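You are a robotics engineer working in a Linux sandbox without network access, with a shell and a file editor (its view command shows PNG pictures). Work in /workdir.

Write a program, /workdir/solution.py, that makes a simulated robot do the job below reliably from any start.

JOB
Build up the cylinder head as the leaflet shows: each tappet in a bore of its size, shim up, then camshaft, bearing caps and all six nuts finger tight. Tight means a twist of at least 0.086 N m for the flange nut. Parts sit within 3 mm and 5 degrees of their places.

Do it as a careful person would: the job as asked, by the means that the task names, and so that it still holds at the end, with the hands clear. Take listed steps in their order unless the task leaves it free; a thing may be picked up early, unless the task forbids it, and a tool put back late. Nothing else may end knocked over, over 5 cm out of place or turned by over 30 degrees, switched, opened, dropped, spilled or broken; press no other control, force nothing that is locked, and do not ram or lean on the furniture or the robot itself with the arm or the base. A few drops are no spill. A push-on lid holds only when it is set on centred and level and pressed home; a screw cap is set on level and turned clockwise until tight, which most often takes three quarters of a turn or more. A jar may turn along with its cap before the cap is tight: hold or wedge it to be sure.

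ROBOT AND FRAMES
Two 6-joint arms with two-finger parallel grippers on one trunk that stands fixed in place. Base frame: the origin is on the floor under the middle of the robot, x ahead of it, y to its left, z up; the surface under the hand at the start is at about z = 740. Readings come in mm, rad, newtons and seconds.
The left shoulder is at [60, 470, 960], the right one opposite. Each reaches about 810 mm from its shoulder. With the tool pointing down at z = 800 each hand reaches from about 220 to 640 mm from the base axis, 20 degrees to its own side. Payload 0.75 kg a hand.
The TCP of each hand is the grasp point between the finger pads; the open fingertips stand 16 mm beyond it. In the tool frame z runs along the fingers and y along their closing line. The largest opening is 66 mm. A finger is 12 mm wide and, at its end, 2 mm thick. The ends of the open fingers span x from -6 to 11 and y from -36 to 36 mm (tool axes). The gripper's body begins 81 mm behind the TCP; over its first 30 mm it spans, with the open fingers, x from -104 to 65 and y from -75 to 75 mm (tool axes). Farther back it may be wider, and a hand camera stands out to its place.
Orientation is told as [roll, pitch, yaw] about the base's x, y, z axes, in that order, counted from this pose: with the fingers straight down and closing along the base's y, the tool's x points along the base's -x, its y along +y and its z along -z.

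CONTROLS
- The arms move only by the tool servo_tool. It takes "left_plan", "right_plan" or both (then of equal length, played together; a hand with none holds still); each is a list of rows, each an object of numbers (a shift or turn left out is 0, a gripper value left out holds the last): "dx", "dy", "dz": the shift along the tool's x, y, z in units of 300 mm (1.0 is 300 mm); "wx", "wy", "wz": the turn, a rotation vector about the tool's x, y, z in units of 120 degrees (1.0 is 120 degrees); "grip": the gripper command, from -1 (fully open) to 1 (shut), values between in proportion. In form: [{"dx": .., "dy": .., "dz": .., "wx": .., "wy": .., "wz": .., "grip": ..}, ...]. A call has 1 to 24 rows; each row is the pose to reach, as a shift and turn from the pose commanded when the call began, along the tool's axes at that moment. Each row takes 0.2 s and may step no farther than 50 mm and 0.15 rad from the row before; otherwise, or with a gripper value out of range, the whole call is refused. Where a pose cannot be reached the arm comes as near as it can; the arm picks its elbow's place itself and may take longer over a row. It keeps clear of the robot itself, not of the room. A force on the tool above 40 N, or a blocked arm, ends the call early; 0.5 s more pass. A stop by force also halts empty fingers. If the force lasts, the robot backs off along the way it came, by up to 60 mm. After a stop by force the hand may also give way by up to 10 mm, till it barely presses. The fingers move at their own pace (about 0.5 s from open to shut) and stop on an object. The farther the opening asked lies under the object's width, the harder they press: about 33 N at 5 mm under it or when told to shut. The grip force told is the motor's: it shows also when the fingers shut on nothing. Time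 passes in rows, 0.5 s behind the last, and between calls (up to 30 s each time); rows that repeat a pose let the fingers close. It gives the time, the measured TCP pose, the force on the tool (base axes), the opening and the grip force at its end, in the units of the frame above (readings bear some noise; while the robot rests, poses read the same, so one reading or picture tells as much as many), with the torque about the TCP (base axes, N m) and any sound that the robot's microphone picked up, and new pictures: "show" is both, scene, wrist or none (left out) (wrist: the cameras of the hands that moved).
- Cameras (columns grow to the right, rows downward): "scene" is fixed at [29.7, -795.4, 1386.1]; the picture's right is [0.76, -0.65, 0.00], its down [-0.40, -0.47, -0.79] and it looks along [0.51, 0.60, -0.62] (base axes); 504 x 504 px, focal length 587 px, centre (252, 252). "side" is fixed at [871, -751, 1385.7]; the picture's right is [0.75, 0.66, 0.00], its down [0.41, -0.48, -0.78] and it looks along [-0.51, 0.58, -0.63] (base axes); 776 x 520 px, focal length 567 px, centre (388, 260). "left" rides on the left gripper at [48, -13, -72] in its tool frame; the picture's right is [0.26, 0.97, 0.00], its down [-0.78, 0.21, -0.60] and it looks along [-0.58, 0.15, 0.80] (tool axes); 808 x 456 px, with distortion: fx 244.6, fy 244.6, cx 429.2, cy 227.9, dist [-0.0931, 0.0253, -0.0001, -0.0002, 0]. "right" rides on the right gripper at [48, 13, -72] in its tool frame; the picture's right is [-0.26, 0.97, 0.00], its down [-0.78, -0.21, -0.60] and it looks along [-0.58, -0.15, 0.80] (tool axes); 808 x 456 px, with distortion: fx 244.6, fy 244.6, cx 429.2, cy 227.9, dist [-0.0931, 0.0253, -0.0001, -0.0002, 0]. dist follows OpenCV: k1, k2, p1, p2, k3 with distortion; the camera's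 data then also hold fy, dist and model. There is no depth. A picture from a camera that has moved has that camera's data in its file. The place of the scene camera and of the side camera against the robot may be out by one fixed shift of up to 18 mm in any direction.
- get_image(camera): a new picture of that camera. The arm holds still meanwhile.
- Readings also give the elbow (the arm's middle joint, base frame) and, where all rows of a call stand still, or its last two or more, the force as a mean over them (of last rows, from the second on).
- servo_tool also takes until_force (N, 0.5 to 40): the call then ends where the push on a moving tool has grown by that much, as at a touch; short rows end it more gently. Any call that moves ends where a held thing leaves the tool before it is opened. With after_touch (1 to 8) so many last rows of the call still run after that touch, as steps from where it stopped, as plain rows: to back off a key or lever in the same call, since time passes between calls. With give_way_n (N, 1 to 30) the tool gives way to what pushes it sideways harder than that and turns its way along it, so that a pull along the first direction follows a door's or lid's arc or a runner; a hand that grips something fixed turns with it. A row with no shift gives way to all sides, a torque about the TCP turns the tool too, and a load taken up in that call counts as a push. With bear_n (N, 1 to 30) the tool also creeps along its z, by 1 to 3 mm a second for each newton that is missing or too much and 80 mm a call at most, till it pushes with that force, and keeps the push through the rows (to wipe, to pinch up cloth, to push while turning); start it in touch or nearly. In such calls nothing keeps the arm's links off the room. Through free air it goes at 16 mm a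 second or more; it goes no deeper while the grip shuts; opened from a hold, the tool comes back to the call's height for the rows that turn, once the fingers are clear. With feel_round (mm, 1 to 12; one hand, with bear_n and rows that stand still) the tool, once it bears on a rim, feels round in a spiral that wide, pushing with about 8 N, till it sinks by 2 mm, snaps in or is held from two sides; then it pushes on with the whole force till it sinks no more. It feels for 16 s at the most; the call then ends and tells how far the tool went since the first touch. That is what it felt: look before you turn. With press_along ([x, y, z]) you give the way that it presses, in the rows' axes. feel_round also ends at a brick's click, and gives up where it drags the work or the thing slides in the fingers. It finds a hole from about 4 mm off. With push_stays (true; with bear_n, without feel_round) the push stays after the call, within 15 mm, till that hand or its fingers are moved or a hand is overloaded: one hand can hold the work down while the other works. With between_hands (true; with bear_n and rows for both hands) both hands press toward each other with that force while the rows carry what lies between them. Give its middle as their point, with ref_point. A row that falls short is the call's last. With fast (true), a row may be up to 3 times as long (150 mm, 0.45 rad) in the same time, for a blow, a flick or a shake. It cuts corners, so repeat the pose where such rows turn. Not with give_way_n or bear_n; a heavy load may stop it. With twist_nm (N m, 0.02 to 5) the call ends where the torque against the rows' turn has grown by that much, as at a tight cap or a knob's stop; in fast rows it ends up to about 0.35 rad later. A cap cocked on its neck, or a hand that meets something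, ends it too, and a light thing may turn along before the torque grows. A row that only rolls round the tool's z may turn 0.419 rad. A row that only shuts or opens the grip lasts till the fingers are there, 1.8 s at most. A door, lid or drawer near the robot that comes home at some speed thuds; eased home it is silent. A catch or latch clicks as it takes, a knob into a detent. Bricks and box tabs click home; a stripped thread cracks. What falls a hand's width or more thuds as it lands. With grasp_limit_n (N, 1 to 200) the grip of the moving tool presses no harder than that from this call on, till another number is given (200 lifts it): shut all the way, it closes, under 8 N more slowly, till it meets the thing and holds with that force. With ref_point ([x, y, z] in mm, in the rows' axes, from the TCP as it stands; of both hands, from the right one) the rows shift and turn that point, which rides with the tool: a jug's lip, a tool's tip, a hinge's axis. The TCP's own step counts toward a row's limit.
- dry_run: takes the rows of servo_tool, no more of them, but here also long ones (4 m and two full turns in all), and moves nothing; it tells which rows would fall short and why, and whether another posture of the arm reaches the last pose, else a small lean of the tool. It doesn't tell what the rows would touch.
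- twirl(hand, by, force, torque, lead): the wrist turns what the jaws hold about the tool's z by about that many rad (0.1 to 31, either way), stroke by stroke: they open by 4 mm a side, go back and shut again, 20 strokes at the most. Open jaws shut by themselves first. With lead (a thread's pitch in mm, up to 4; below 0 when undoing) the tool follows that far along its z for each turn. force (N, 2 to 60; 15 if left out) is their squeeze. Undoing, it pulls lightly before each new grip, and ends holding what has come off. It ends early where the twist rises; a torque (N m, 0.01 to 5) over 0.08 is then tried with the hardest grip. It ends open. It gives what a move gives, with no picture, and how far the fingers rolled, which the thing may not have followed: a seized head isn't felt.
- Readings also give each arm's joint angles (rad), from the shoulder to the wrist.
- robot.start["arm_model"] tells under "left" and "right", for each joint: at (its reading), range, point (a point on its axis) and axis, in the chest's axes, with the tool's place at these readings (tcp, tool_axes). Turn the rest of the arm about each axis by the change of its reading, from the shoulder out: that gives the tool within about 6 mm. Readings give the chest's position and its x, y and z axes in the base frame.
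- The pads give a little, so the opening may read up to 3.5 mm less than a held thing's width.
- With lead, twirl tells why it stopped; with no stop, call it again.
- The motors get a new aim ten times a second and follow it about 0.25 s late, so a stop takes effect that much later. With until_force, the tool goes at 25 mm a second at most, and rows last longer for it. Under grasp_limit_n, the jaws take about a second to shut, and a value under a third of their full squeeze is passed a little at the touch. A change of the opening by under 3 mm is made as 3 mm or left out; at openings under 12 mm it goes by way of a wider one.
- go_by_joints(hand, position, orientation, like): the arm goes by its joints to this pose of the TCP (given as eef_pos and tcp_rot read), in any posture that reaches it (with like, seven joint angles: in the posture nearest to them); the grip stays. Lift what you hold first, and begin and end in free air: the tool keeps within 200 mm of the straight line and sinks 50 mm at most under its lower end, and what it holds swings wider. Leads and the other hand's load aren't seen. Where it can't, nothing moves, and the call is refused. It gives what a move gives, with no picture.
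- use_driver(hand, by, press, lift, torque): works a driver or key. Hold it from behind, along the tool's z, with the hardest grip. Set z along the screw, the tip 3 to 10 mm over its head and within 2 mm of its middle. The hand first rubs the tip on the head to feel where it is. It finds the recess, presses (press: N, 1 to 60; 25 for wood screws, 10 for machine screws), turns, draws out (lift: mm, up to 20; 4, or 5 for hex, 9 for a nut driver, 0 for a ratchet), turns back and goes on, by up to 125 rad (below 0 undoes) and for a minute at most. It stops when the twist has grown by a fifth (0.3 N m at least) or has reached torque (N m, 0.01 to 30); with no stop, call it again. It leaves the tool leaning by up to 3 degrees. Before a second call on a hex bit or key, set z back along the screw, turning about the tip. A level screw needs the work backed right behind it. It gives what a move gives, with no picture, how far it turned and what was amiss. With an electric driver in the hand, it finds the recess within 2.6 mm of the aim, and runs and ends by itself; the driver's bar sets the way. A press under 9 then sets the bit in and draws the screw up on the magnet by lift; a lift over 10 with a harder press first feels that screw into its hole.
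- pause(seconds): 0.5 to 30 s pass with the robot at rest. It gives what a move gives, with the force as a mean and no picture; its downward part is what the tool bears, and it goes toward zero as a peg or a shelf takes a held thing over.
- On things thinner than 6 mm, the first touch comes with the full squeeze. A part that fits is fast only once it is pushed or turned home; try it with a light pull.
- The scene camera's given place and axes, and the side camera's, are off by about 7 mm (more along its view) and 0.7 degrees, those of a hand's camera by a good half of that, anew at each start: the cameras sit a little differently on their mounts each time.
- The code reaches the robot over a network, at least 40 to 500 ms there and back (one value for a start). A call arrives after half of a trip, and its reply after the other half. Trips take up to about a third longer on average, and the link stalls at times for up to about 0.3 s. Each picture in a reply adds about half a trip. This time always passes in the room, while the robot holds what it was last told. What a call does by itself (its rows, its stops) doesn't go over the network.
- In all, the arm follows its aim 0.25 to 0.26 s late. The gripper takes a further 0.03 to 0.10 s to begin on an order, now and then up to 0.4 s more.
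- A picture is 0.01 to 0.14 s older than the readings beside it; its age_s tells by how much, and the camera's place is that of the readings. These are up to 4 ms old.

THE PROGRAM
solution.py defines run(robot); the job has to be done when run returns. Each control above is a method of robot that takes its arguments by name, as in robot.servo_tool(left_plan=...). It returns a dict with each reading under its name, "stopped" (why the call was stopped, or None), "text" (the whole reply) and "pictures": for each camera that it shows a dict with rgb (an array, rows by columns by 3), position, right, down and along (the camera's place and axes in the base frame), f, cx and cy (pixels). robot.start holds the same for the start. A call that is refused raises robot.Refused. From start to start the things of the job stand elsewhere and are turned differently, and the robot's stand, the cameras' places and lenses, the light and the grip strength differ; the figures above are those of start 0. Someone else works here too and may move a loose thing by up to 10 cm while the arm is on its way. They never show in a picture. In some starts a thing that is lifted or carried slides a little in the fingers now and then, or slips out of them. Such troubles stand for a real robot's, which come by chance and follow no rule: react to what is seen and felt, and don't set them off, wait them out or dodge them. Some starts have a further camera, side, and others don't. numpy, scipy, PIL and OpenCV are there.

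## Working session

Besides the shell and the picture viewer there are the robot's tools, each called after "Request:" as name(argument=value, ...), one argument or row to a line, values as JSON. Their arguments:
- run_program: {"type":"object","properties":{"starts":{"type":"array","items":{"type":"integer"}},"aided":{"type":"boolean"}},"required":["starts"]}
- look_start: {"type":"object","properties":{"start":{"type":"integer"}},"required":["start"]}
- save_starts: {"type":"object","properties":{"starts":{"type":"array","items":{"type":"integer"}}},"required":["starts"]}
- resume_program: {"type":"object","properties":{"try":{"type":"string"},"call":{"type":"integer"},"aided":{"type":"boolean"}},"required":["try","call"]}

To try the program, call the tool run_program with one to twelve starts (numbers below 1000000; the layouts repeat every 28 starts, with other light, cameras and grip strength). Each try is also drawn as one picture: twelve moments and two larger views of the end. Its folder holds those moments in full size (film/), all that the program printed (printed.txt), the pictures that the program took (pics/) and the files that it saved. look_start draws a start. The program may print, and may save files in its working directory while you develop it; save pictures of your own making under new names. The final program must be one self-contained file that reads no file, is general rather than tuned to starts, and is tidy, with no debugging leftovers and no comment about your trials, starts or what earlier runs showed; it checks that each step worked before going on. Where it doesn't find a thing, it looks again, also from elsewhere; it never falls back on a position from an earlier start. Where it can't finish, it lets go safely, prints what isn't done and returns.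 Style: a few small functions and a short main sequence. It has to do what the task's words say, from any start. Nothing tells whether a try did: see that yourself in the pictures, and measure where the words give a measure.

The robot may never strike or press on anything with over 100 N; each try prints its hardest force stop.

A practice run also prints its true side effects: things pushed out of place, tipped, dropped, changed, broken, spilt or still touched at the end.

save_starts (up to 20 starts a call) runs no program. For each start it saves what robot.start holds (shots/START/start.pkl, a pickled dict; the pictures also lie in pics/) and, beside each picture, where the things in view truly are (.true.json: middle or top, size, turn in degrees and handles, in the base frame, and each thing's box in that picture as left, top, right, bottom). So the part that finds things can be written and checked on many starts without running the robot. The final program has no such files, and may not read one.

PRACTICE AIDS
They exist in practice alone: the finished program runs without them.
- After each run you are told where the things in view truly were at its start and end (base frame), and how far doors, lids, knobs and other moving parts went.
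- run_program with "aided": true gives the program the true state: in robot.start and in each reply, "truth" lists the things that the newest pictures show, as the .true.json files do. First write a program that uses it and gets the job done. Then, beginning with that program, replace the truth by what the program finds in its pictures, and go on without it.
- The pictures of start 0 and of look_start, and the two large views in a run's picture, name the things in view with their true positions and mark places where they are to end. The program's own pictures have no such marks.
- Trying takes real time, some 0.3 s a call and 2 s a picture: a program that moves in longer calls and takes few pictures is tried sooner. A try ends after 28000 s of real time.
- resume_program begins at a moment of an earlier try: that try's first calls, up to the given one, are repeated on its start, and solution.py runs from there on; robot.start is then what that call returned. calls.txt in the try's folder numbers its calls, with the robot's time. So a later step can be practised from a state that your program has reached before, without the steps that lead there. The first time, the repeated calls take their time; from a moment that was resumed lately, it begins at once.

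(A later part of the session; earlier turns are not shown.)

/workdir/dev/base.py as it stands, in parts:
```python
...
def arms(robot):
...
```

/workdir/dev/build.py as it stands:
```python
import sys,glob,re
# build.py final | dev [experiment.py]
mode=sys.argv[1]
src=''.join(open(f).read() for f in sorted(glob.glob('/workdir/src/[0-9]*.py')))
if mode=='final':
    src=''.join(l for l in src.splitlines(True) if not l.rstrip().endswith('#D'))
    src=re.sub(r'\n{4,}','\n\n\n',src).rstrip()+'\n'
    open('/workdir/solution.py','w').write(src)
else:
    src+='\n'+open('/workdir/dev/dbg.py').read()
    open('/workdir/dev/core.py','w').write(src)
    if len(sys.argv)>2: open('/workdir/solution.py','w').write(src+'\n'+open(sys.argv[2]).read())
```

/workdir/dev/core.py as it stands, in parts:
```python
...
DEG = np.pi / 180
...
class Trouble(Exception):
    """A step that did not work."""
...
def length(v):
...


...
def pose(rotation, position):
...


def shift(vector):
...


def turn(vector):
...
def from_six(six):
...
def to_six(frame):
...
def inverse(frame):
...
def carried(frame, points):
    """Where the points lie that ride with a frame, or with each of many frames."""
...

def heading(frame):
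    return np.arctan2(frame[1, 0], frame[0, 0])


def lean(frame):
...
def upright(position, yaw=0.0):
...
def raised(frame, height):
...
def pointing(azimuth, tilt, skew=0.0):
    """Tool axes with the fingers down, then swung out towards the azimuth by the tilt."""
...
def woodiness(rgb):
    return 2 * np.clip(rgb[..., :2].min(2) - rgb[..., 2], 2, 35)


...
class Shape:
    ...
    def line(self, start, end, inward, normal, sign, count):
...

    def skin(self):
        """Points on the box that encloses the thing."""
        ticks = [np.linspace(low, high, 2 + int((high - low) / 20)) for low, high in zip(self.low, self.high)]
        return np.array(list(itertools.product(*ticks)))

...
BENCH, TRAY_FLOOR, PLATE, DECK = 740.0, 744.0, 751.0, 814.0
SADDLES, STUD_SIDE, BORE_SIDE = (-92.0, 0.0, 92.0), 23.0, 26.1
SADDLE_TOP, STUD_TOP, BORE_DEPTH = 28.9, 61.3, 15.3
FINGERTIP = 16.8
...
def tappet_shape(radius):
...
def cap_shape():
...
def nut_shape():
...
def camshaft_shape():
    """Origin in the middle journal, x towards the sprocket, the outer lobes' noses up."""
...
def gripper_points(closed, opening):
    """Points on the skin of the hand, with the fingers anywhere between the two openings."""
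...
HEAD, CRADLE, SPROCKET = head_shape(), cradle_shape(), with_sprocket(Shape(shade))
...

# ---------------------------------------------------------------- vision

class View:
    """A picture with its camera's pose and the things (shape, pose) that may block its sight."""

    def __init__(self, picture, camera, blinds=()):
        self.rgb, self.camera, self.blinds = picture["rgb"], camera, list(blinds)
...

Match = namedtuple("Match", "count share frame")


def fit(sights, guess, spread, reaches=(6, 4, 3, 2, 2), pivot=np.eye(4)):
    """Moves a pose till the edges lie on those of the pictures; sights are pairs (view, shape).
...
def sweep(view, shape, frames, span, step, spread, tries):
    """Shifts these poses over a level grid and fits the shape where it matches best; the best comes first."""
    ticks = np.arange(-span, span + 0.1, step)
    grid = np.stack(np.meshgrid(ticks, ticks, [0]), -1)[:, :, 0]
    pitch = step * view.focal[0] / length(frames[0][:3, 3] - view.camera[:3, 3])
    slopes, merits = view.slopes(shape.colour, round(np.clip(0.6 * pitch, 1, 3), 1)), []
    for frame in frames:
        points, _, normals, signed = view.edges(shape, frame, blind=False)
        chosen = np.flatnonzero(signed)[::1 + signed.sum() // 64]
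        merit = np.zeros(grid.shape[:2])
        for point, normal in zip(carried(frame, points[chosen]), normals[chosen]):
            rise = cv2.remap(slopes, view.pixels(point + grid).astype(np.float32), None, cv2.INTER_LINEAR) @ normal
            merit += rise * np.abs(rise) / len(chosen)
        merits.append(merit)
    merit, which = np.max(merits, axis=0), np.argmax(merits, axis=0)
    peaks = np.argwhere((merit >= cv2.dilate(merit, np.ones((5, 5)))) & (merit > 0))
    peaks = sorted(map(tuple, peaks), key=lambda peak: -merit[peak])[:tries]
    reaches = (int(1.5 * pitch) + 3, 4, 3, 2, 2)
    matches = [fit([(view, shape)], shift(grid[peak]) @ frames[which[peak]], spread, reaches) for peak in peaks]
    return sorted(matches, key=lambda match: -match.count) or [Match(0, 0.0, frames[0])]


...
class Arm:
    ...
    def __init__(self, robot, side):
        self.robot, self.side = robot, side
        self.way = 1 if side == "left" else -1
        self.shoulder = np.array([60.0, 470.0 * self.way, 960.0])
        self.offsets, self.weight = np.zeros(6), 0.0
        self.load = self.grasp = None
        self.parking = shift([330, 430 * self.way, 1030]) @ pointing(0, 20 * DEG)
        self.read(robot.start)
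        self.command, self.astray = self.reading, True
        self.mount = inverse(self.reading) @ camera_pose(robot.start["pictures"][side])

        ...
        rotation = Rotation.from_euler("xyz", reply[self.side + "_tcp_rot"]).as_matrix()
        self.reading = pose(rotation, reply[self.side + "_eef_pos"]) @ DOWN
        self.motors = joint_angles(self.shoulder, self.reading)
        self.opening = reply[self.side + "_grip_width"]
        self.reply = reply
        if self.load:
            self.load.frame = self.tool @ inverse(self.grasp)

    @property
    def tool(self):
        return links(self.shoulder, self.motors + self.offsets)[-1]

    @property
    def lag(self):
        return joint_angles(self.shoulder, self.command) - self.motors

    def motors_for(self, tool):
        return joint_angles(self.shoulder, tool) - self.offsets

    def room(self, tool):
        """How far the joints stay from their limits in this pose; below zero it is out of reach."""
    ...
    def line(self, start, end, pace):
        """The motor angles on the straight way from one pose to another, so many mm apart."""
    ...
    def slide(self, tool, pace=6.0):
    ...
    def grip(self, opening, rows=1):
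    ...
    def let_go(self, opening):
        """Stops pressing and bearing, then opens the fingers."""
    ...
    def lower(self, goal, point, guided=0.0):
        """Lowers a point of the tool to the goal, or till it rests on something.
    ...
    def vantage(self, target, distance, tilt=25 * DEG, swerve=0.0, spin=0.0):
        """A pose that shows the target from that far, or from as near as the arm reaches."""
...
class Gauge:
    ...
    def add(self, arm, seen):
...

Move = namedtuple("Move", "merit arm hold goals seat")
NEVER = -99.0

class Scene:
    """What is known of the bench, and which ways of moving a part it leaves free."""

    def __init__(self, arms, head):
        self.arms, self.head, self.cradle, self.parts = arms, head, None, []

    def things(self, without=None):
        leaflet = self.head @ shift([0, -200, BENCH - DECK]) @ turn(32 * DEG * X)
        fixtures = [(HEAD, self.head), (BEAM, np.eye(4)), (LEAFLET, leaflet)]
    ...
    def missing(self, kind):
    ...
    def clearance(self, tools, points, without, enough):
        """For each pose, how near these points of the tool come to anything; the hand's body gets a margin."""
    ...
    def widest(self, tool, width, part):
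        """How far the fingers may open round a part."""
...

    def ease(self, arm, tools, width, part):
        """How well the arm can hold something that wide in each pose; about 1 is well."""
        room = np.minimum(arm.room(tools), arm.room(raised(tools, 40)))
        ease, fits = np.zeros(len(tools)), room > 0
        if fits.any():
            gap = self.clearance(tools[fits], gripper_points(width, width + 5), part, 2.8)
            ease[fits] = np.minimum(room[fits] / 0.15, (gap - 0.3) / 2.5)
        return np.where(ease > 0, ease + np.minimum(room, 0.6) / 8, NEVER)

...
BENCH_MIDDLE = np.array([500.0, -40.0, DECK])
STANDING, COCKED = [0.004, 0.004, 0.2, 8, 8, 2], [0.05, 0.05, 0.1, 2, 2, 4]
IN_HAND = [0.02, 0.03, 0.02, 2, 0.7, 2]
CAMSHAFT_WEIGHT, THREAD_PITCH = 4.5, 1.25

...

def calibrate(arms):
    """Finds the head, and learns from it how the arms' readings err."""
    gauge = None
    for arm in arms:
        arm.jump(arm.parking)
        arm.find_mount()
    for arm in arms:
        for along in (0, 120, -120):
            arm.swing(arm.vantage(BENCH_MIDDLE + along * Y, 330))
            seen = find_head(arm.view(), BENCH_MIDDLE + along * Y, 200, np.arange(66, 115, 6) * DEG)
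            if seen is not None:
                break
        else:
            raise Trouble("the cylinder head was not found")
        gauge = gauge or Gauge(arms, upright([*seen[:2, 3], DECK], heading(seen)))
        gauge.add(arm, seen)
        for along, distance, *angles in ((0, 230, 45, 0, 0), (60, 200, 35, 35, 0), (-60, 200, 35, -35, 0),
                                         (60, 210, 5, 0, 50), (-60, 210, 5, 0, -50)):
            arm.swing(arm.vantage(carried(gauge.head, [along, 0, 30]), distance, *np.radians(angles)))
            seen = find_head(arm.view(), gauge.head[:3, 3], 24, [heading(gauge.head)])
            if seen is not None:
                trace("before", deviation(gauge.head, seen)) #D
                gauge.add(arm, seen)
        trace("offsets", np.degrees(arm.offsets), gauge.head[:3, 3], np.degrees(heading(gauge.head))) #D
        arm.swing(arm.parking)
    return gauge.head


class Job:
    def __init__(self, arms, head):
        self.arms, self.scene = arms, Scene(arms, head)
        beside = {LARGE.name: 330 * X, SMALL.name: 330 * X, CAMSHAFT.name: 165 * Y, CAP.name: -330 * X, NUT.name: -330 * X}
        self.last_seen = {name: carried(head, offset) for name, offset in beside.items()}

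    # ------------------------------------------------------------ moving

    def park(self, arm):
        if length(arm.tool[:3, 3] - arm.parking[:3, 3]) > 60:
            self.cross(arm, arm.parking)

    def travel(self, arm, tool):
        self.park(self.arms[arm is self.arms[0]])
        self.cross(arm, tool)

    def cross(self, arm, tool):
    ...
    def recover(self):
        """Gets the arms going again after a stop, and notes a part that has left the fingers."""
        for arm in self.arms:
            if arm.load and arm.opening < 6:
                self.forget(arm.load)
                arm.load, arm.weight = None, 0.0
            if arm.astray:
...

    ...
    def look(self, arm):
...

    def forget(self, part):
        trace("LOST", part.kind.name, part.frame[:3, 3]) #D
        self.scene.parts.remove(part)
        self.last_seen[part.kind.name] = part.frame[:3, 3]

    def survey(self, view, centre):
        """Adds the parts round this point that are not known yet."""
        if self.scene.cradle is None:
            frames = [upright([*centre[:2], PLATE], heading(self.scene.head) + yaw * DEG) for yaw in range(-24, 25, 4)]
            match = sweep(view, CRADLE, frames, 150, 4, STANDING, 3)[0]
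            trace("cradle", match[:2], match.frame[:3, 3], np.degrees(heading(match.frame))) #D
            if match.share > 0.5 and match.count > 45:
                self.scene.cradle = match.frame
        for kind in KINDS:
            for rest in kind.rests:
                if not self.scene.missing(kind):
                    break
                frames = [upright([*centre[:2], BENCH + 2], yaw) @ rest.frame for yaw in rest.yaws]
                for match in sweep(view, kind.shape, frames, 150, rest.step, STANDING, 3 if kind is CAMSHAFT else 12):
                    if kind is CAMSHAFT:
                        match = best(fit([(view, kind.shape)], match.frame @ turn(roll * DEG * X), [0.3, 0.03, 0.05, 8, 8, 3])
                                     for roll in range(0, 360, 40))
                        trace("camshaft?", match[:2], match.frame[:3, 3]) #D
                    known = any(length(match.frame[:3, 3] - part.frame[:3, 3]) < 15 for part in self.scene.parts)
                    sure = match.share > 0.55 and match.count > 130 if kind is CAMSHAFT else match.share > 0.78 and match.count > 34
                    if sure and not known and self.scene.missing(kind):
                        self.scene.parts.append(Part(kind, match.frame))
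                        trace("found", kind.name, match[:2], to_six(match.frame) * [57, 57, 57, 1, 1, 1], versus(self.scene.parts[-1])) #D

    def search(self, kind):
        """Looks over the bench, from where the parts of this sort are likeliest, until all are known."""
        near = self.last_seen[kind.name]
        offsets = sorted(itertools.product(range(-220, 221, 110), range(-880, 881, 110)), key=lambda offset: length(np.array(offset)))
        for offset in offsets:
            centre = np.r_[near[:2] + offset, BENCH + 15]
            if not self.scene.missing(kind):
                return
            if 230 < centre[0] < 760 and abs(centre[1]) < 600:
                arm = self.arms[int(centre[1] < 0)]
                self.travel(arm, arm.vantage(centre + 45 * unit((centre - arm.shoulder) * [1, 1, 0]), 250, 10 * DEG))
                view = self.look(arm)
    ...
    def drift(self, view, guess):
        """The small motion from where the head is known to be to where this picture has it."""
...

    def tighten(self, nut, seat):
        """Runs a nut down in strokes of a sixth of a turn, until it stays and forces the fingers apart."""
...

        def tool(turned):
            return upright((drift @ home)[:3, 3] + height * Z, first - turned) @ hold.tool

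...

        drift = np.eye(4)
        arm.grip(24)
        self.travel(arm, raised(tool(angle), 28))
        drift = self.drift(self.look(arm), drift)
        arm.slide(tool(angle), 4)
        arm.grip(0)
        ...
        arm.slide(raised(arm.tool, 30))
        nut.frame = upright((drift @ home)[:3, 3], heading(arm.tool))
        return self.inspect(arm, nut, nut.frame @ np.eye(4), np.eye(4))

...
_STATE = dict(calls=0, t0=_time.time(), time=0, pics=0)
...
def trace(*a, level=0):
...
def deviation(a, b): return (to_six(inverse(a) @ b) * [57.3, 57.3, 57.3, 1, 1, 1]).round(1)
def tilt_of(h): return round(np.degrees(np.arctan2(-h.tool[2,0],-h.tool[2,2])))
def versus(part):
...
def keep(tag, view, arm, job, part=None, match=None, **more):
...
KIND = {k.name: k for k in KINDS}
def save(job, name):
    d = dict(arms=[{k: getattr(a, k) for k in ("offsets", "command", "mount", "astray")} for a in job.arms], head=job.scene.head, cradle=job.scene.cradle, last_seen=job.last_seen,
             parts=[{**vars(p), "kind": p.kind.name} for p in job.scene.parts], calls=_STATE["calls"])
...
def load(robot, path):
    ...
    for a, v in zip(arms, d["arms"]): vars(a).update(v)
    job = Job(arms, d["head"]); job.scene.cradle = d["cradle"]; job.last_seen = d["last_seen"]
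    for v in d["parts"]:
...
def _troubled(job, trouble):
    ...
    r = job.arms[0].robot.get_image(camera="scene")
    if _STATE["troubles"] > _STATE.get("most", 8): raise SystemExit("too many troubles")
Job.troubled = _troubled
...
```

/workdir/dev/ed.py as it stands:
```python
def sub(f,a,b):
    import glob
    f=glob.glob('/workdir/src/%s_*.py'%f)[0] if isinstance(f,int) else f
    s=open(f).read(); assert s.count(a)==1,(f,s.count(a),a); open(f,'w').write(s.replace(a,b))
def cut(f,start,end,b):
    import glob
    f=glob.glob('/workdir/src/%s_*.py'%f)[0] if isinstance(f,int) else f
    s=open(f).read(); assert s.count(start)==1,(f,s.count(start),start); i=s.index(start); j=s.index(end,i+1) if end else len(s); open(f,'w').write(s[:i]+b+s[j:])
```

View /workdir/tmp/z.png

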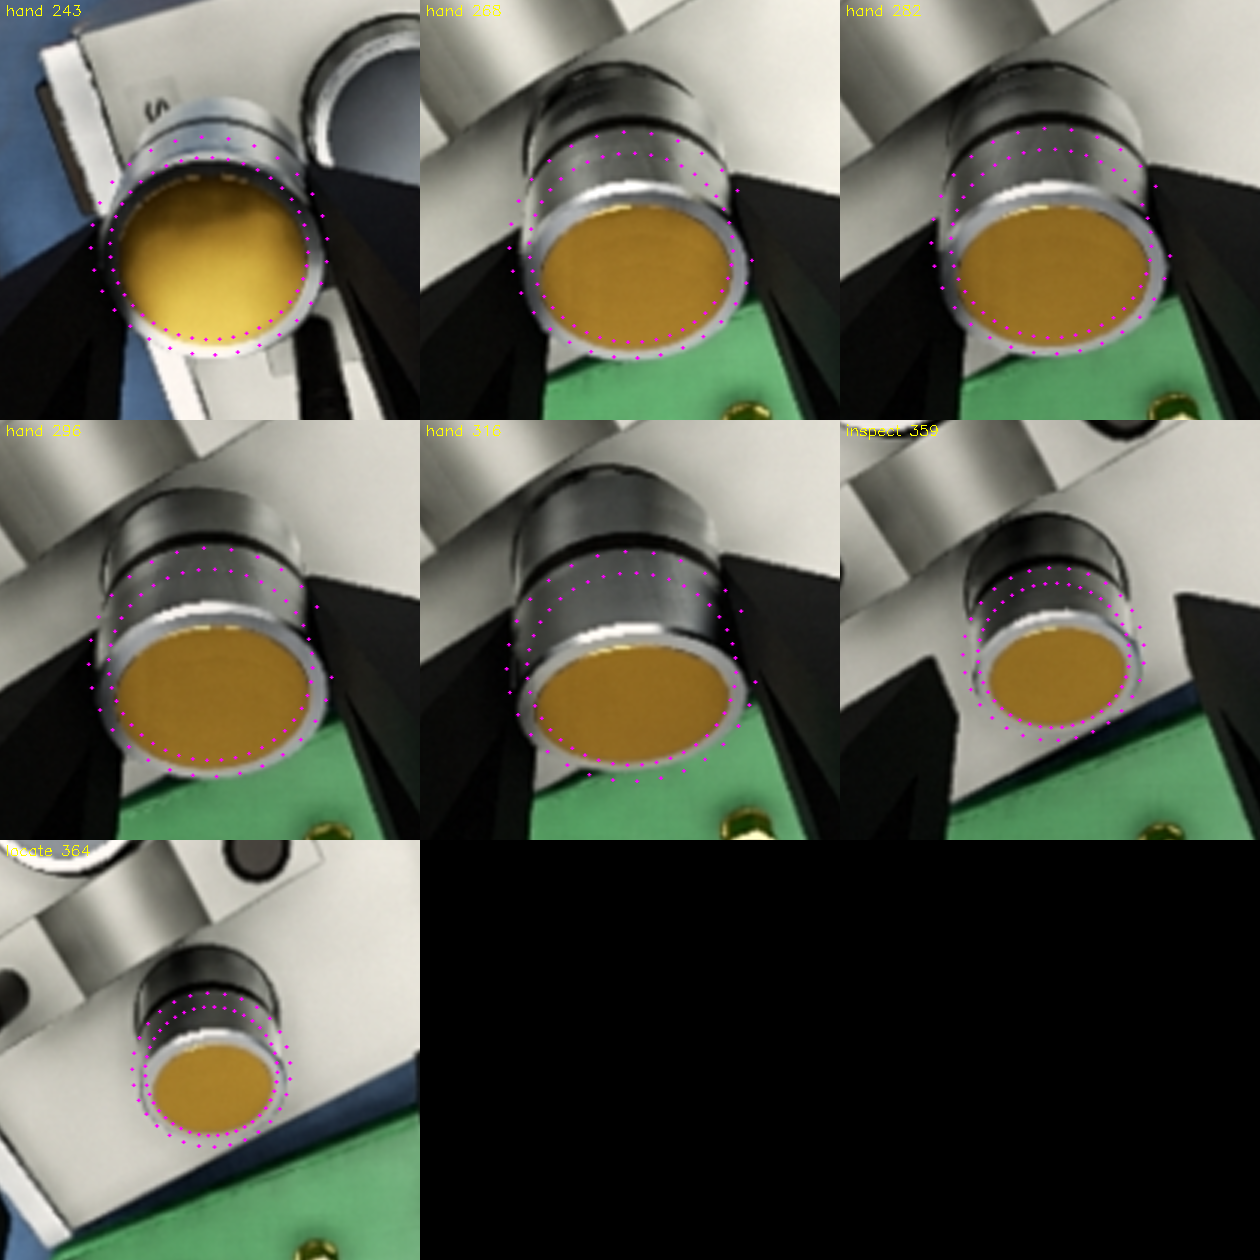

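```bash
cd /workdir/dev; python3 - <<'E'
from ed import *
sub(2,'np.clip(rgb[..., :2].min(2) - rgb[..., 2], 2, 35)','np.clip(rgb[..., :2].min(2) - rgb[..., 2], 16, 50)')
sub(2,'''    def skin(self):''','''    @property
    def middle(self):
        return (self.low + self.high) / 2

    def skin(self):''')
sub(1,'''def heading(frame):''','''def apart(one, other):
    """By what angle and how far two poses differ."""
    return length(to_six(inverse(one) @ other).reshape(2, 3))


def heading(frame):''')
sub(3,'''Match = namedtuple("Match", "count share frame")
''','''class Match(namedtuple("Match", "count share frame")):
    """How many of a shape's visible samples, and what share of them, lie on edges in this pose."""

    @property
    def score(self):
        return self.count * self.share


def best(matches):
    return max(matches, key=lambda match: match.score)
''')
cut(3,'    matches = [fit([(view, shape)], shift(grid[peak])',None,'''    guesses = [shift(grid[peak]) @ frames[which[peak]] for peak in peaks] or frames[:1]
    matches = [fit([(view, shape)], guess, spread, reaches, pose(guess[:3, :3].T, shape.middle)) for guess in guesses]
    return sorted(matches, key=lambda match: -match.score)


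def refind(view, shape, guesses, spread):
    """Finds a thing close to one of these poses; it counts as tipped only if that matches clearly better."""
    pivot = pose(guesses[0][:3, :3].T, shape.middle)
    plain = best([fit([(view, shape)], guess, spread, pivot=pivot) for guess in guesses]
                 + sweep(view, shape, guesses, 9, 1.5, spread, 2))
    if plain.share > 0.85:
        return plain
    tips = [turn(tilt * DEG * turn(way * DEG * Z)[:3, 0]) for tilt in (0, 10, 20, 30) for way in range(0, 360, 30)]
    tipped = sweep(view, shape, guesses[0] @ pivot @ tips[11:] @ inverse(pivot), 12, 1.5, LOOSE, 4)[0]
    return tipped if tipped.score > 1.25 * plain.score else plain


def find_in_hand(view, shape, guess, pivot):
    """Finds a part that may have slid between the pads, or turned about their closing line (the pivot's y)."""
    plain = fit([(view, shape)], guess, IN_HAND, (8, 5, 3, 2, 2), pivot)
    turns = [turn(angle * DEG * Y) for angle in range(-48, 49, 4)]
    rough = sweep(view, shape, guess @ pivot @ turns @ inverse(pivot), 10.5, 1.5, LOOSE, 4)[0]
    slip = from_six(to_six(inverse(guess @ pivot) @ rough.frame @ pivot) * [0, 1, 0, 1, 0, 1])
    slid = fit([(view, shape)], guess @ pivot @ slip @ inverse(pivot), IN_HAND, pivot=pivot)
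    return slid if slid.score > 1.15 * plain.score else plain
''')
sub(3,'''# ---------------------------------------------------------------- vision
''','''# ---------------------------------------------------------------- vision

STANDING, SEATED = [0.004, 0.004, 0.2, 8, 8, 2], [0.03, 0.03, 0.1, 3, 3, 5]
LOOSE, IN_HAND = [0.1, 0.1, 0.1, 6, 6, 6], [0.02, 0.04, 0.02, 2, 0.7, 2]

''')
sub(4,'self.load = self.grasp = None','self.load = self.hold = self.grasp = None')
E
cat > ../src/5_parts.py <<'E'

# ---------------------------------------------------------------- parts

PAD = np.array([3.0, 0.0, 13.0])

Hold = namedtuple("Hold", "tool width cost")
Rest = namedtuple("Rest", "frame yaws step")
Seat = namedtuple("Seat", "kind frame")


class Kind(namedtuple("Kind", "name shape spins holds rolls rests entry aim leeway")):
    """A sort of part.

    spins: the turns that leave it as it is; holds: the ways to take it; rolls: more holds, to turn it over;
    rests: the ways it can lie, the usual one first. The rest are heights over its seat: where it enters
    its guide, where it is to be let go, and by how much it may fall short of that.
    """


class Part:
    def __init__(self, kind, frame):
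        self.kind, self.frame, self.seated = kind, frame, False

    @property
    def middle(self):
        return carried(self.frame, self.kind.shape.middle)

    @property
    def fallen(self):
        return self.kind is not CAMSHAFT and lean(self.frame) > 35 * DEG


def spins(count):
    return np.array([turn(2 * np.pi * index / count * Z) for index in range(count)])


def pinches(width, lowest, azimuth=0.0, middle=0.0, cost=0.0):
    """Holds from above at all tilts, with the fingertips that far over the part's foot."""
    holds = []
    for tilt in np.arange(-40, 71, 5):
        tool = shift(middle) @ pointing(azimuth, tilt * DEG) @ shift(-PAD)
        tool = raised(tool, lowest - carried(tool, [[7.8, 0, FINGERTIP], [-1.5, 0, FINGERTIP]])[:, 2].min())
        holds.append(Hold(tool, width, cost + abs(tilt) / 200 + max(abs(tilt) - 20, 0) / 50))
    return holds


def rolls(width, point, closing, cost=0.0):
    """Holds on a point of a part from all round a closing line, which is the y of that pose."""
    return [Hold(shift(point) @ closing @ pointing(0, tilt * DEG) @ shift(-PAD), width, cost)
            for tilt in range(0, 360, 10)]


def lobe_holds():
    """Holds on the lobe at the camshaft's balance point; best along its nose or square to it."""
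    holds = []
    for roll, azimuth, tilt in itertools.product(range(-180, 180, 10), (0, np.pi), range(-30, 36, 5)):
        askew = (roll + 30) * DEG
        ahead, behind = np.maximum(np.array([17.3, -17.3]) * np.cos(askew) + 6.2, 15.9)
        depth = np.clip(17.3 * np.sin(askew) - 1, 3.5, 7)
        lobe = shift(BORE_SIDE * X) @ turn(roll * DEG * X) @ shift([0, (ahead - behind) / 2, -depth])
        holds.append(Hold(lobe @ pointing(azimuth, tilt * DEG) @ shift(-PAD), ahead + behind,
                          abs(tilt) / 75 + abs(np.sin(2 * askew)) / 2.5))
    return holds


def rest(height, axis, angle, yaws, step):
    """The part turned about a level axis and lifted till it just lies on a top."""
    return Rest(shift(height * Z) @ turn(angle * DEG * axis), np.radians(yaws), step)


def tappet(name, radius):
    holds = pinches(2 * radius, 16) + pinches(2 * radius, 20, cost=0.6)
    rests = [rest(0, X, 0, [0], 3), rest(radius, Y, 90, range(0, 360, 15), 3), rest(27, X, 180, [0], 3)]
    return Kind(name, tappet_shape(radius), spins(72), holds, rolls(2 * radius, 13.5 * Z, np.eye(4)), rests,
                BORE_DEPTH, 8, 4)


LARGE, SMALL = tappet("large tappet", 16.5), tappet("small tappet", 14)
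CAMSHAFT = Kind("camshaft", camshaft_shape(), spins(1), lobe_holds(), [],
                [rest(height, X, 0, range(0, 360, 6), 6) for height in (38, 21)], 14, 1.5, 3)
CAP = Kind("bearing cap", cap_shape(), spins(2),
           sum((pinches(15.8, 10, np.pi / 2, -back * Y, back / 100) for back in (0, 12, 24)), []), [],
           [rest(0, X, 0, range(0, 180, 12), 3.5)], 32.4, 2, 26)
NUT = Kind("flange nut", nut_shape(), spins(6), pinches(13.3, 3.2), [], [rest(0, X, 0, [0, 20, 40], 2)], 12.4, 7, 2.5)
KINDS = LARGE, SMALL, CAMSHAFT, CAP, NUT

SEATS = ([Seat(LARGE, shift([saddle + BORE_SIDE, 0, -BORE_DEPTH])) for saddle in SADDLES]
         + [Seat(SMALL, shift([saddle - BORE_SIDE, 0, -BORE_DEPTH])) for saddle in SADDLES]
         + [Seat(CAMSHAFT, shift(SADDLE_TOP * Z))]
         + [Seat(CAP, shift([saddle, 0, SADDLE_TOP])) for saddle in SADDLES]
         + [Seat(NUT, shift([saddle, way * STUD_SIDE, SADDLE_TOP + 20])) for way in (-1, 1) for saddle in SADDLES])
E
python3 - <<'E'
from ed import *
cut(6,'Move = namedtuple','class Scene','''Stop = namedtuple("Stop", "frame cost final")


''')
sub(6,'''        self.arms, self.head, self.cradle, self.parts = arms, head, None, []
''','''        self.arms, self.head, self.cradle = arms, head, None
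        self.parts, self.first_places = [], []
''')
cut(6,'    def ease(',None,'''    def effort(self, arm, tools, width, part):
        """What it costs the arm to hold something that wide in each pose; a further move would cost 1."""
        room = np.minimum(arm.room(tools), arm.room(raised(tools, 40)))
        steep = np.maximum(np.pi - lean(tools) - 50 * DEG, 0)
        ease, fits = np.zeros(len(tools)), (room > 0) & (steep < 25 * DEG)
        if fits.any():
            gap = self.clearance(tools[fits], gripper_points(width, width + 5), part, 2.8)
            ease[fits] = np.minimum(room[fits] / 0.15, (gap - 0.3) / 2.5)
        return np.where(ease > 0, 3 * (1 - ease) ** 2 + np.maximum(0.6 - room, 0) / 3 + steep, np.inf)

    def efforts(self, arm, part, holds, frames):
        """The effort of each hold on the part, were it in each of these poses and spun the best way."""
        poses = (np.array(frames)[:, None] @ part.kind.spins).reshape(-1, 4, 4)
        return np.transpose([self.effort(arm, poses @ hold.tool, hold.width, part).reshape(len(frames), -1).min(1)
                             for hold in holds])

    def goals(self, seat, cramped):
        """The poses in which a part may be let go at its seat."""
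        frame = raised(self.head @ seat.frame, seat.kind.aim)
        if seat.kind is CAMSHAFT:
            return [Stop(frame @ turn(roll * DEG * X), abs(roll) / 60, True) for roll in (0, 120, -120)]
        if seat.kind is NUT:
            return [Stop(frame @ spin, 0, True) for spin in spins(36)[:6]]
        stops, mouth = [Stop(frame, 0, True)], shift(frame[:3, 3] + (BORE_DEPTH + 2 - seat.kind.aim) * Z)
        if cramped and seat.kind is not CAP:
            stops += [Stop(mouth @ turn(way * DEG * Z) @ turn(-tilt * DEG * Y) @ shift(-4 * Z), 1 + tilt / 10, True)
                      for tilt in (7, 14, 21) for way in (-45, 0, 45)]
        return stops

    def relays(self, part):
        """Poses in which a part can be put down, to be taken again in another way."""
        kind = part.kind
        firsts = [frame for other, frame in self.first_places if other is kind]
        if kind is CAMSHAFT:
            return firsts
        spots = [frame[:3, 3] for frame in firsts]
        if kind is not CAP:
            spots += [carried(self.head, [along, side, 0]) for along in (-126, -46, 46, 126) for side in (-33, 33)]
        if kind in (CAP, NUT) and self.cradle is not None:
            spots += [carried(self.cradle, along * X) for along in (-46, -23, 0)]
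        others = [other.middle for other in self.parts if other is not part and not other.seated]
        spots = [spot for spot in spots if all(length(spot - other) > 40 for other in others)]
        frames = [upright(spot, yaw * DEG) for spot in spots for yaw in range(0, 360 // len(kind.spins), 10)]
        for spot, lying, yaw in itertools.product(spots[:part.fallen], kind.rests[1:], range(0, 360, 20)):
            frame = upright(spot, yaw * DEG) @ lying.frame
            frames.append(shift((spot - carried(frame, kind.shape.middle)) * [1, 1, 0]) @ frame)
        return frames

    def plan(self, part, seat, thorough=False):
        """The arm and hold to take a part with, and the stops for it, each with the cost of the way from there."""
        holds = part.kind.holds + part.kind.rolls * int(part.fallen)
        stops = self.goals(seat, thorough) + [Stop(frame, np.inf, False) for frame in self.relays(part) if thorough]
        frames, costs, final = map(np.array, zip(*stops))
        efforts = np.array([self.efforts(arm, part, holds, [part.frame, *frames]) for arm in self.arms])
        for _ in range(5):
            totals = efforts + (efforts[:, 1:] + costs[:, None]).min(1, keepdims=True) + [hold.cost + 1 for hold in holds]
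            costs = np.where(final, costs, totals[:, 1:].min((0, 2)))
        side, hold = np.unravel_index(totals[:, 0].argmin(), totals[:, 0].shape)
        if totals[side, 0, hold] > 2.2 and not thorough:
            return self.plan(part, seat, True)
        if totals[side, 0, hold] == np.inf and not any(arm.load for arm in self.arms):
            raise Trouble(f"no way to bring the {part.kind.name} to its place")
        trace("PLAN", part.kind.name, part.frame[:3, 3], self.arms[side].side, float(totals[side, 0, hold]), "tilt", tilt_of(holds[hold])) #D
        return self.arms[side], holds[hold], [Stop(*stop) for stop in zip(frames, costs, final)]

    def choose_stop(self, arm, part, hold, stops):
        """Of these stops and their spins, the best for an arm that holds the part so."""
        stops = [stop._replace(frame=stop.frame @ spin) for stop in stops for spin in part.kind.spins]
        frames, costs, _ = map(np.array, zip(*stops))
        costs = costs + self.effort(arm, frames @ hold.tool, hold.width, part)
        if costs.min() == np.inf:
            raise Trouble(f"no room for the hand with the {part.kind.name}")
        return stops[costs.argmin()]

    def plan_strokes(self, nut):
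        """The arm, the hold and the azimuth at which a clockwise sixth of a turn begins."""
        choices = []
        for arm, hold in itertools.product(self.arms, NUT.holds):
            efforts = [self.effort(arm, shift(nut.frame[:3, 3] - drop * Z) @ spins(72) @ hold.tool, 18, nut)
                       for drop in (0, NUT.aim)]
            costs = hold.cost + np.max([np.roll(efforts, back, 1) for back in range(13)], axis=(0, 1))
            choices.append((costs.min(), arm, hold, costs.argmin() * 5 * DEG))
        cost, *choice = min(choices, key=lambda choice: choice[0])
        trace("strokes cost", float(cost)) #D
        if cost == np.inf:
            raise Trouble("no room to turn the nut")
        return choice
''')
sub(7,'''STANDING, COCKED = [0.004, 0.004, 0.2, 8, 8, 2], [0.05, 0.05, 0.1, 2, 2, 4]
IN_HAND = [0.02, 0.03, 0.02, 2, 0.7, 2]
''','')
sub(7,'''def calibrate(arms):''','''def find_camshaft(view, frames):
    """Sweeps for the camshaft; as its lobes repeat, every other way of lining them up is tried too."""
    shape = CAMSHAFT.shape
    rough = sweep(view, shape, frames, 150, 6, STANDING, 3)[0]
    ways = itertools.product((0, np.pi), (-92, -52, -40, 0, 40, 52, 92), range(0, 360, 40)) if rough.count > 55 else ()
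    guesses = [rough.frame @ upright(along * X, flip) @ turn(roll * DEG * X) for flip, along, roll in ways]
    return best([rough] + [fit([(view, shape)], guess, [0.3, 0.03, 0.05, 8, 8, 3]) for guess in guesses])


def calibrate(arms):''')
cut(7,'        beside = {','    # ------------------------------------------------------------ moving','''        beside = [330, 60, -60], [330, 20, -60], [20, 165, -60], [-330, 0, -60], [-330, 60, -60]
        self.last_seen = {kind.name: carried(head, offset) for kind, offset in zip(KINDS, beside)}
        self.lost, self.cradle_score, self.drift = set(), 20, np.eye(4)

''')
sub(7,'''            if arm.load and arm.opening < 6:
                self.forget(arm.load)
''','''            if arm.load and arm.opening < arm.hold.width - 6:
                self.forget(arm.load)
''')
cut(7,'    def forget(','    def tighten','''    def forget(self, part):
        trace("LOST", part.kind.name, part.frame[:3, 3], versus(part)) #D
        self.scene.parts.remove(part)
        self.last_seen[part.kind.name] = part.middle
        self.lost.add(part.kind.name)

    def note(self, kind, match):
        """Takes a match for a part of this sort, if it is sure and not known yet."""
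        part = Part(kind, match.frame)
        sure = match.share > 0.58 and match.count > 140 if kind is CAMSHAFT else match.share > 0.75 and match.count > 34
        known = any(length(part.middle - other.middle) < 12 for other in self.scene.parts)
        if sure and not known and self.scene.missing(kind):
            self.scene.parts.append(part)
            if kind.name not in self.lost:
                self.scene.first_places.append((kind, part.frame))
            trace("found", kind.name, match[:2], to_six(match.frame) * [57, 57, 57, 1, 1, 1], versus(part)) #D

    def survey(self, view, centre):
        """Adds what stands round this point and is not known yet; a part that was lost may lie in any way."""
        yaws = heading(self.scene.head) + np.arange(-24, 25, 4) * DEG
        match = sweep(view, CRADLE, [upright([*centre, PLATE], yaw) for yaw in yaws], 150, 4, STANDING, 3)[0]
        if match.share > 0.6 and match.score > self.cradle_score:
            trace("cradle", match[:2], match.frame[:3, 3], np.degrees(heading(match.frame))) #D
            self.scene.cradle, self.cradle_score = match.frame, match.score
        for kind in KINDS:
            lost = kind.name in self.lost
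            levels = [BENCH + 1] + [self.scene.head[2, 3]] * lost
            for lying, level in itertools.product(kind.rests if lost or kind is CAMSHAFT else kind.rests[:1], levels):
                frames = [upright([*centre, level], yaw) @ lying.frame for yaw in lying.yaws]
                if kind is CAMSHAFT and self.scene.missing(kind):
                    self.note(kind, find_camshaft(view, frames))
                elif self.scene.missing(kind):
                    for match in sweep(view, kind.shape, frames, 150, lying.step, STANDING, 12):
                        self.note(kind, match)

    def search(self, kind):
        """Looks over the bench, from where the parts of this sort are likeliest, until all are known."""
        offsets = itertools.product(range(-330, 331, 110), range(-900, 901, 180))
        for offset in sorted(offsets, key=lambda offset: np.hypot(offset[0], offset[1])):
            centre = self.last_seen[kind.name][:2] + offset
            if not self.scene.missing(kind):
                return
            if 200 < centre[0] < self.scene.head[0, 3] + 230 and abs(centre[1]) < 620:
                arm = self.arms[int(centre[1] < 0)]
                if arm.opening < 60:
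                    arm.grip(66)
                self.travel(arm, arm.vantage(np.r_[centre, BENCH + 15], 255, 10 * DEG))
                view = self.look(arm)
                keep("survey", view, arm, self, centre=centre) #D
                self.survey(view, centre)

    def locate(self, arm, part):
        """Finds a loose part again, close to where it was last seen."""
        view, before = self.look(arm), part.frame
        match = refind(view, part.kind.shape, [before], SEATED if part.kind is CAMSHAFT else STANDING)
        trace("locate", match[:2], deviation(part.frame, match.frame)) #D
        keep("locate", view, arm, self, part=part, match=match) #D
        if match.share < (0.3 if part.kind is CAMSHAFT else 0.45) or match.count < 15:
            self.forget(part)
            raise Trouble(f"the {part.kind.name} is not where it was")
        part.frame = match.frame
        if apart(before, part.frame)[0] > 10 * DEG:
            raise Trouble(f"the {part.kind.name} has turned")

    def find_drift(self, view):
        """Notes the small motion from where the head is known to be to where this picture has it."""
        head = self.scene.head
        pivot = shift(carried(inverse(head), view.camera[:3, 3] + 100 * view.camera[:3, 2]))
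        match = fit([(view, HEAD)], self.drift @ head, [0.01, 0.01, 0.01, 2, 2, 2], pivot=pivot)
        trace("head", match[:2], deviation(self.scene.head, match.frame)) #D
        if match.count > 40 and match.share > 0.4:
            self.drift = match.frame @ inverse(head)

    def check_load(self, arm, by_head=False):
        """Finds how the part lies in the fingers, and where the head is; a part that has slid needs a new plan."""
        part, view = arm.load, self.look(arm)
        match = find_in_hand(view, part.kind.shape, part.frame, arm.grasp @ shift(PAD))
        trace("in hand", match[:2], deviation(arm.hold.tool @ shift(PAD), inverse(match.frame) @ arm.tool @ shift(PAD)), "w", arm.opening) #D
        keep("hand", view, arm, self, part=part, match=match) #D
        if match.share > 0.3:
            part.frame, arm.grasp = match.frame, inverse(match.frame) @ arm.tool
        if np.any(apart(arm.hold.tool @ shift(PAD), arm.grasp @ shift(PAD)) > [7 * DEG, 4]):
            arm.hold = arm.hold._replace(tool=arm.grasp)
            raise Trouble(f"the {part.kind.name} has slid in the fingers")
        if by_head:
            self.find_drift(view)

    def inspect(self, arm, part, home):
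        """Finds a part that was let go; gives how far over its home it sits, or infinity if it is not in line."""
        view = self.look(arm)
        self.find_drift(view)
        match = refind(view, part.kind.shape, [part.frame, self.drift @ home], SEATED)
        part.frame = inverse(self.drift) @ match.frame
        error = to_six(inverse(home) @ part.frame)
        trace("inspect", match[:2], error * [57, 57, 57, 1, 1, 1], versus(part)) #D
        keep("inspect", view, arm, self, part=part, match=match) #D
        if match.share < 0.3:
            self.forget(part)
            raise Trouble(f"the {part.kind.name} is gone")
        tilt = length(error[1:3] if part.kind is CAMSHAFT else error[:2])
        return part.frame[2, 3] - home[2, 3] if length(error[3:5]) < 2.5 and tilt < 5 * DEG else np.inf

    # ------------------------------------------------------------ handling

    def take(self, arm, part, hold):
        part.frame = self.scene.choose_stop(arm, part, hold, [Stop(part.frame, 0, False)]).frame
        arm.grip(min(hold.width + 30, 66))
        self.travel(arm, raised(part.frame @ hold.tool, 45))
        self.locate(arm, part)
        arm.grip(self.scene.widest(part.frame @ hold.tool, hold.width, part))
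        arm.slide(raised(part.frame @ hold.tool, 10))
        self.locate(arm, part)
        goal = carried(part.frame @ hold.tool, PAD)
        arm.centre(goal, PAD, 1.0)
        arm.lower(goal, PAD)
        self.locate(arm, part)
        error = to_six(shift(-PAD) @ inverse(arm.tool) @ part.frame @ hold.tool @ shift(PAD))
        trace("grasp error", error * [57, 57, 57, 1, 1, 1], versus(part)) #D
        if length(error[3:]) > 4:
            raise Trouble(f"the fingers missed the {part.kind.name}")
        arm.grip(0, 3)
        trace("shut", arm.opening, hold.width) #D
        if not -3.5 < arm.opening - hold.width < 2.5:
            arm.let_go(hold.width + 8)
            raise Trouble(f"the fingers did not close on the {part.kind.name}")
        arm.grasp = hold.tool @ shift(PAD) @ inverse(from_six(error * [0, 1, 0, 1, 0, 1])) @ shift(-PAD)
        arm.load, arm.hold, arm.weight = part, hold, CAMSHAFT_WEIGHT * (part.kind is CAMSHAFT)
        arm.slide(raised(arm.tool, 35))
        self.check_load(arm)

    def put(self, arm, stop):
        """Sets the held part down at a stop and lets go; at its seat it first has to go in."""
        part, by_head = arm.load, stop.frame[2, 3] > DECK - 25
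        guided, leeway = (part.kind.entry - part.kind.aim, part.kind.leeway) if stop.final else (0, 5)
        self.travel(arm, raised(stop.frame @ arm.grasp, guided + 25))
        self.check_load(arm, by_head)
        arm.slide(raised(self.drift @ stop.frame @ arm.grasp, guided + 8), 4)
        for within in (1.2, 0.4)[:1 + stop.final]:
            self.check_load(arm, by_head)
            spot, foot = (self.drift @ stop.frame)[:3, 3], inverse(arm.grasp)[:3, 3]
            arm.centre(spot + (guided + 3) * Z, foot, within)
        arm.lower(spot - (0 if stop.final else 2) * Z, foot, guided)
        self.check_load(arm, by_head)
        trace("lowered", deviation(self.drift @ stop.frame, part.frame)) #D
        if part.frame[2, 3] - (self.drift @ stop.frame)[2, 3] > leeway:
            raise Trouble(f"the {part.kind.name} would not go down")
        arm.let_go(self.scene.widest(arm.tool, arm.opening + 1, part))
        arm.slide(raised(arm.tool, 35))

    def transfer(self, seat):
        """Makes the next move that brings a part nearer to its seat, and gives that part."""
        arm = next((arm for arm in self.arms if arm.load), None)
        if arm:
            part, stops = arm.load, self.scene.plan(arm.load, seat, True)[2]
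        else:
            part = self.next_part(seat)
            arm, hold, stops = self.scene.plan(part, seat)
            self.take(arm, part, hold)
        stop = self.scene.choose_stop(arm, part, arm.hold, stops)
        trace("STOP", "seat" if stop.final else "relay", stop.frame[:3, 3], "lean", np.degrees(lean(stop.frame)), "hand", 180 - np.degrees(lean(stop.frame @ arm.hold.tool))) #D
        self.put(arm, stop)
        if stop.final:
            home = self.scene.head @ seat.frame
            home = pose((home if part.kind in (LARGE, SMALL) else stop.frame)[:3, :3], home[:3, 3])
            part.seated = self.inspect(arm, part, home) < (NUT.entry - 2 if part.kind is NUT else 1.8)
        else:
            part.frame = pose(stop.frame[:3, :3], part.frame[:3, 3])
        return part

    def next_part(self, seat):
        self.search(seat.kind)
        where = (self.scene.head @ seat.frame)[:3, 3]
        loose = [part for part in self.scene.parts if part.kind is seat.kind and not part.seated]
        if not loose:
            raise Trouble(f"no {seat.kind.name} was found")
        return min(loose, key=lambda part: length(part.middle - where) + 1000 * (part is not self.current))

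    def fill(self, seat):
        """Brings a part to its seat, however often it has to begin again."""
        for _ in range(20):
            try:
                self.recover()
                self.current = self.transfer(seat)
                if self.current.seated:
                    return self.current
            except Trouble as trouble:
                trace("TROUBLE", trouble) #D
                self.troubled(trouble) #D
                continue
        raise Trouble(f"a {seat.kind.name} is not in its place")

''')
sub(7,'self.lost, self.cradle_score, self.drift = set(), 20, np.eye(4)','self.lost, self.cradle_score, self.drift, self.current = set(), 20, np.eye(4), None')
sub(7,'''        self.park(self.arms[arm is self.arms[0]])
''','''        self.park(self.arms[arm is self.arms[0]])
        self.drift = np.eye(4)
''')
sub(7,'return upright((drift @ home)[:3, 3] + height * Z','return upright((self.drift @ home)[:3, 3] + height * Z')
sub(7,'''        drift = np.eye(4)
        arm.grip(24)''','''        self.drift = np.eye(4)
        arm.grip(24)''')
sub(7,'drift = self.drift(self.look(arm), drift)','self.find_drift(self.look(arm))')
sub(7,'''        nut.frame = upright((drift @ home)[:3, 3], heading(arm.tool))
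        return self.inspect(arm, nut, nut.frame @ np.eye(4), np.eye(4))''','''        nut.frame = upright((self.drift @ home)[:3, 3], heading(arm.tool))
        return self.inspect(arm, nut, upright(home[:3, 3], heading(arm.tool)))''')
sub('dbg.py','last_seen=job.last_seen,','job={k: getattr(job, k) for k in ("last_seen", "lost", "cradle_score")}, firsts=[(k.name, f) for k, f in job.scene.first_places],')
sub('dbg.py','job.last_seen = d["last_seen"]','vars(job).update(d["job"]); job.scene.first_places = [(KIND[k], f) for k, f in d["firsts"]]')
sub('dbg.py','_STATE.get("most", 8)','_STATE.get("most", 12) or _STATE["calls"] > _STATE.get("last", 2000)')
E
cat > p1.py <<'E'
from core import *
import os,pickle,sys,time,core
lay=pickle.load(open('/workdir/tmp/layouts2.pkl','rb'))
class FA(Arm):
    def __init__(s,side):
        s.side=side;s.way=1 if side=='left' else -1;s.shoulder=np.array([60.,470*s.way,960]);s.offsets=np.zeros(6);s.load=None
def scene(s,dx=0):
    H,th=lay[s];H=upright([H[0,3]+dx,H[1,3],DECK],90*DEG if H.shape!=(4,4) else heading(H))
    S=Scene([FA('left'),FA('right')],H)
    for t in th:
        k=KIND[t['name']]
        if k is CAMSHAFT:
            F=upright(t['centre'],np.radians(t['yaw']+180))@shift(-20.2*X)@turn(np.radians(t['tilt'])*X)
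            S.cradle=upright([*F[:2,3],PLATE],heading(F)) if t['centre'][2]>775 else upright([H[0,3]-155,H[1,3],PLATE],90*DEG)
        else: F=upright([*t['centre'][:2],744],np.radians(t['yaw']))
        S.parts.append(Part(k,F));S.first_places.append((k,F))
    return S
def route(S,part,seat):
    txt=''
    try:
        for k in range(5):
            arm,h,stops=S.plan(part,seat);p=S.choose_stop(arm,part,h,[Stop(part.frame,0,0)]).frame@h.tool
            st=S.choose_stop(arm,part,h,stops);q=st.frame@h.tool
            txt+='%s%d'%(arm.side[0],tilt_of(h))
            if part.fallen or seat.kind is CAMSHAFT: txt+='[%d,%d]'%tuple(round(180-np.degrees(lean(f))) for f in(p,q))
            e=S.effort(arm,np.array([p,q]),h.width,part).max()
            if e>.6: txt+='(%.1f)'%e
            l=np.degrees(lean(st.frame));txt+='/%d'%round(l) if l>1 else ''
            if st.final: break
            part.frame=st.frame;txt+='d' if part.frame[2,3]>800 else 'c' if abs(part.frame[2,3]-751)<1 else 't'
    except Trouble: txt+='XXX'
    return txt
if __name__=='__main__':
  for s in map(int,sys.argv[1:]):
    S=scene(s);o=[];t0=time.time()
    for seat in SEATS[:int(os.environ.get('N',16))]:
        w=(S.head@seat.frame)[:3,3]
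        part=min((p for p in S.parts if p.kind is seat.kind and not p.seated),key=lambda p:length(p.middle-w))
        txt=route(S,part,seat)
        part.frame=S.head@seat.frame;part.seated=True
        if seat.kind is NUT:
            part.frame=raised(part.frame,7.5)
            try: a,h,az=S.plan_strokes(part);txt+='%s%d'%(a.side[0].upper(),tilt_of(h))
            except Trouble: txt+='YYY'
            part.frame=raised(part.frame,-7.5)
        o.append(txt)
    print(s,S.head[:2,3].round(),' '.join(o),'%.0fs'%(time.time()-t0),flush=True)
E
python3 build.py dev; (python3 p1.py 24 0 1 > /workdir/tmp/p1a.txt &  python3 p1.py 16 21 23 >/workdir/tmp/p1b.txt; wait); cat /workdir/tmp/p1?.txt
```

```text
Traceback (most recent call last):
  File "/workdir/dev/p1.py", line 39, in <module>
    txt=route(S,part,seat)
  File "/workdir/dev/p1.py", line 22, in route
    arm,h,stops=S.plan(part,seat);p=S.choose_stop(arm,part,h,[Stop(part.frame,0,0)]).frame@h.tool
                ~~~~~~^^^^^^^^^^^
  File "/workdir/dev/core.py", line 989, in plan
    stops = self.goals(seat, thorough) + [Stop(frame, np.inf, False) for frame in self.relays(part) if thorough]
                                                                                  ~~~~~~~~~~~^^^^^^
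  File "/workdir/dev/core.py", line 981, in relays
    for spot, lying, yaw in itertools.product(spots[:part.fallen], kind.rests[1:], range(0, 360, 20)):
                                              ~~~~~^^^^^^^^^^^^^^
TypeError: slice indices must be integers or None or have an __index__ method
Traceback (most recent call last):
  File "/workdir/dev/p1.py", line 39, in <module>
    txt=route(S,part,seat)
  File "/workdir/dev/p1.py", line 22, in route
    arm,h,stops=S.plan(part,seat);p=S.choose_stop(arm,part,h,[Stop(part.frame,0,0)]).frame@h.tool
                ~~~~~~^^^^^^^^^^^
  File "/workdir/dev/core.py", line 989, in plan
    stops = self.goals(seat, thorough) + [Stop(frame, np.inf, False) for frame in self.relays(part) if thorough]
                                                                                  ~~~~~~~~~~~^^^^^^
  File "/workdir/dev/core.py", line 981, in relays
    for spot, lying, yaw in itertools.product(spots[:part.fallen], kind.rests[1:], range(0, 360, 20)):
                                              ~~~~~^^^^^^^^^^^^^^
TypeError: slice indices must be integers or None or have an __index__ method
```

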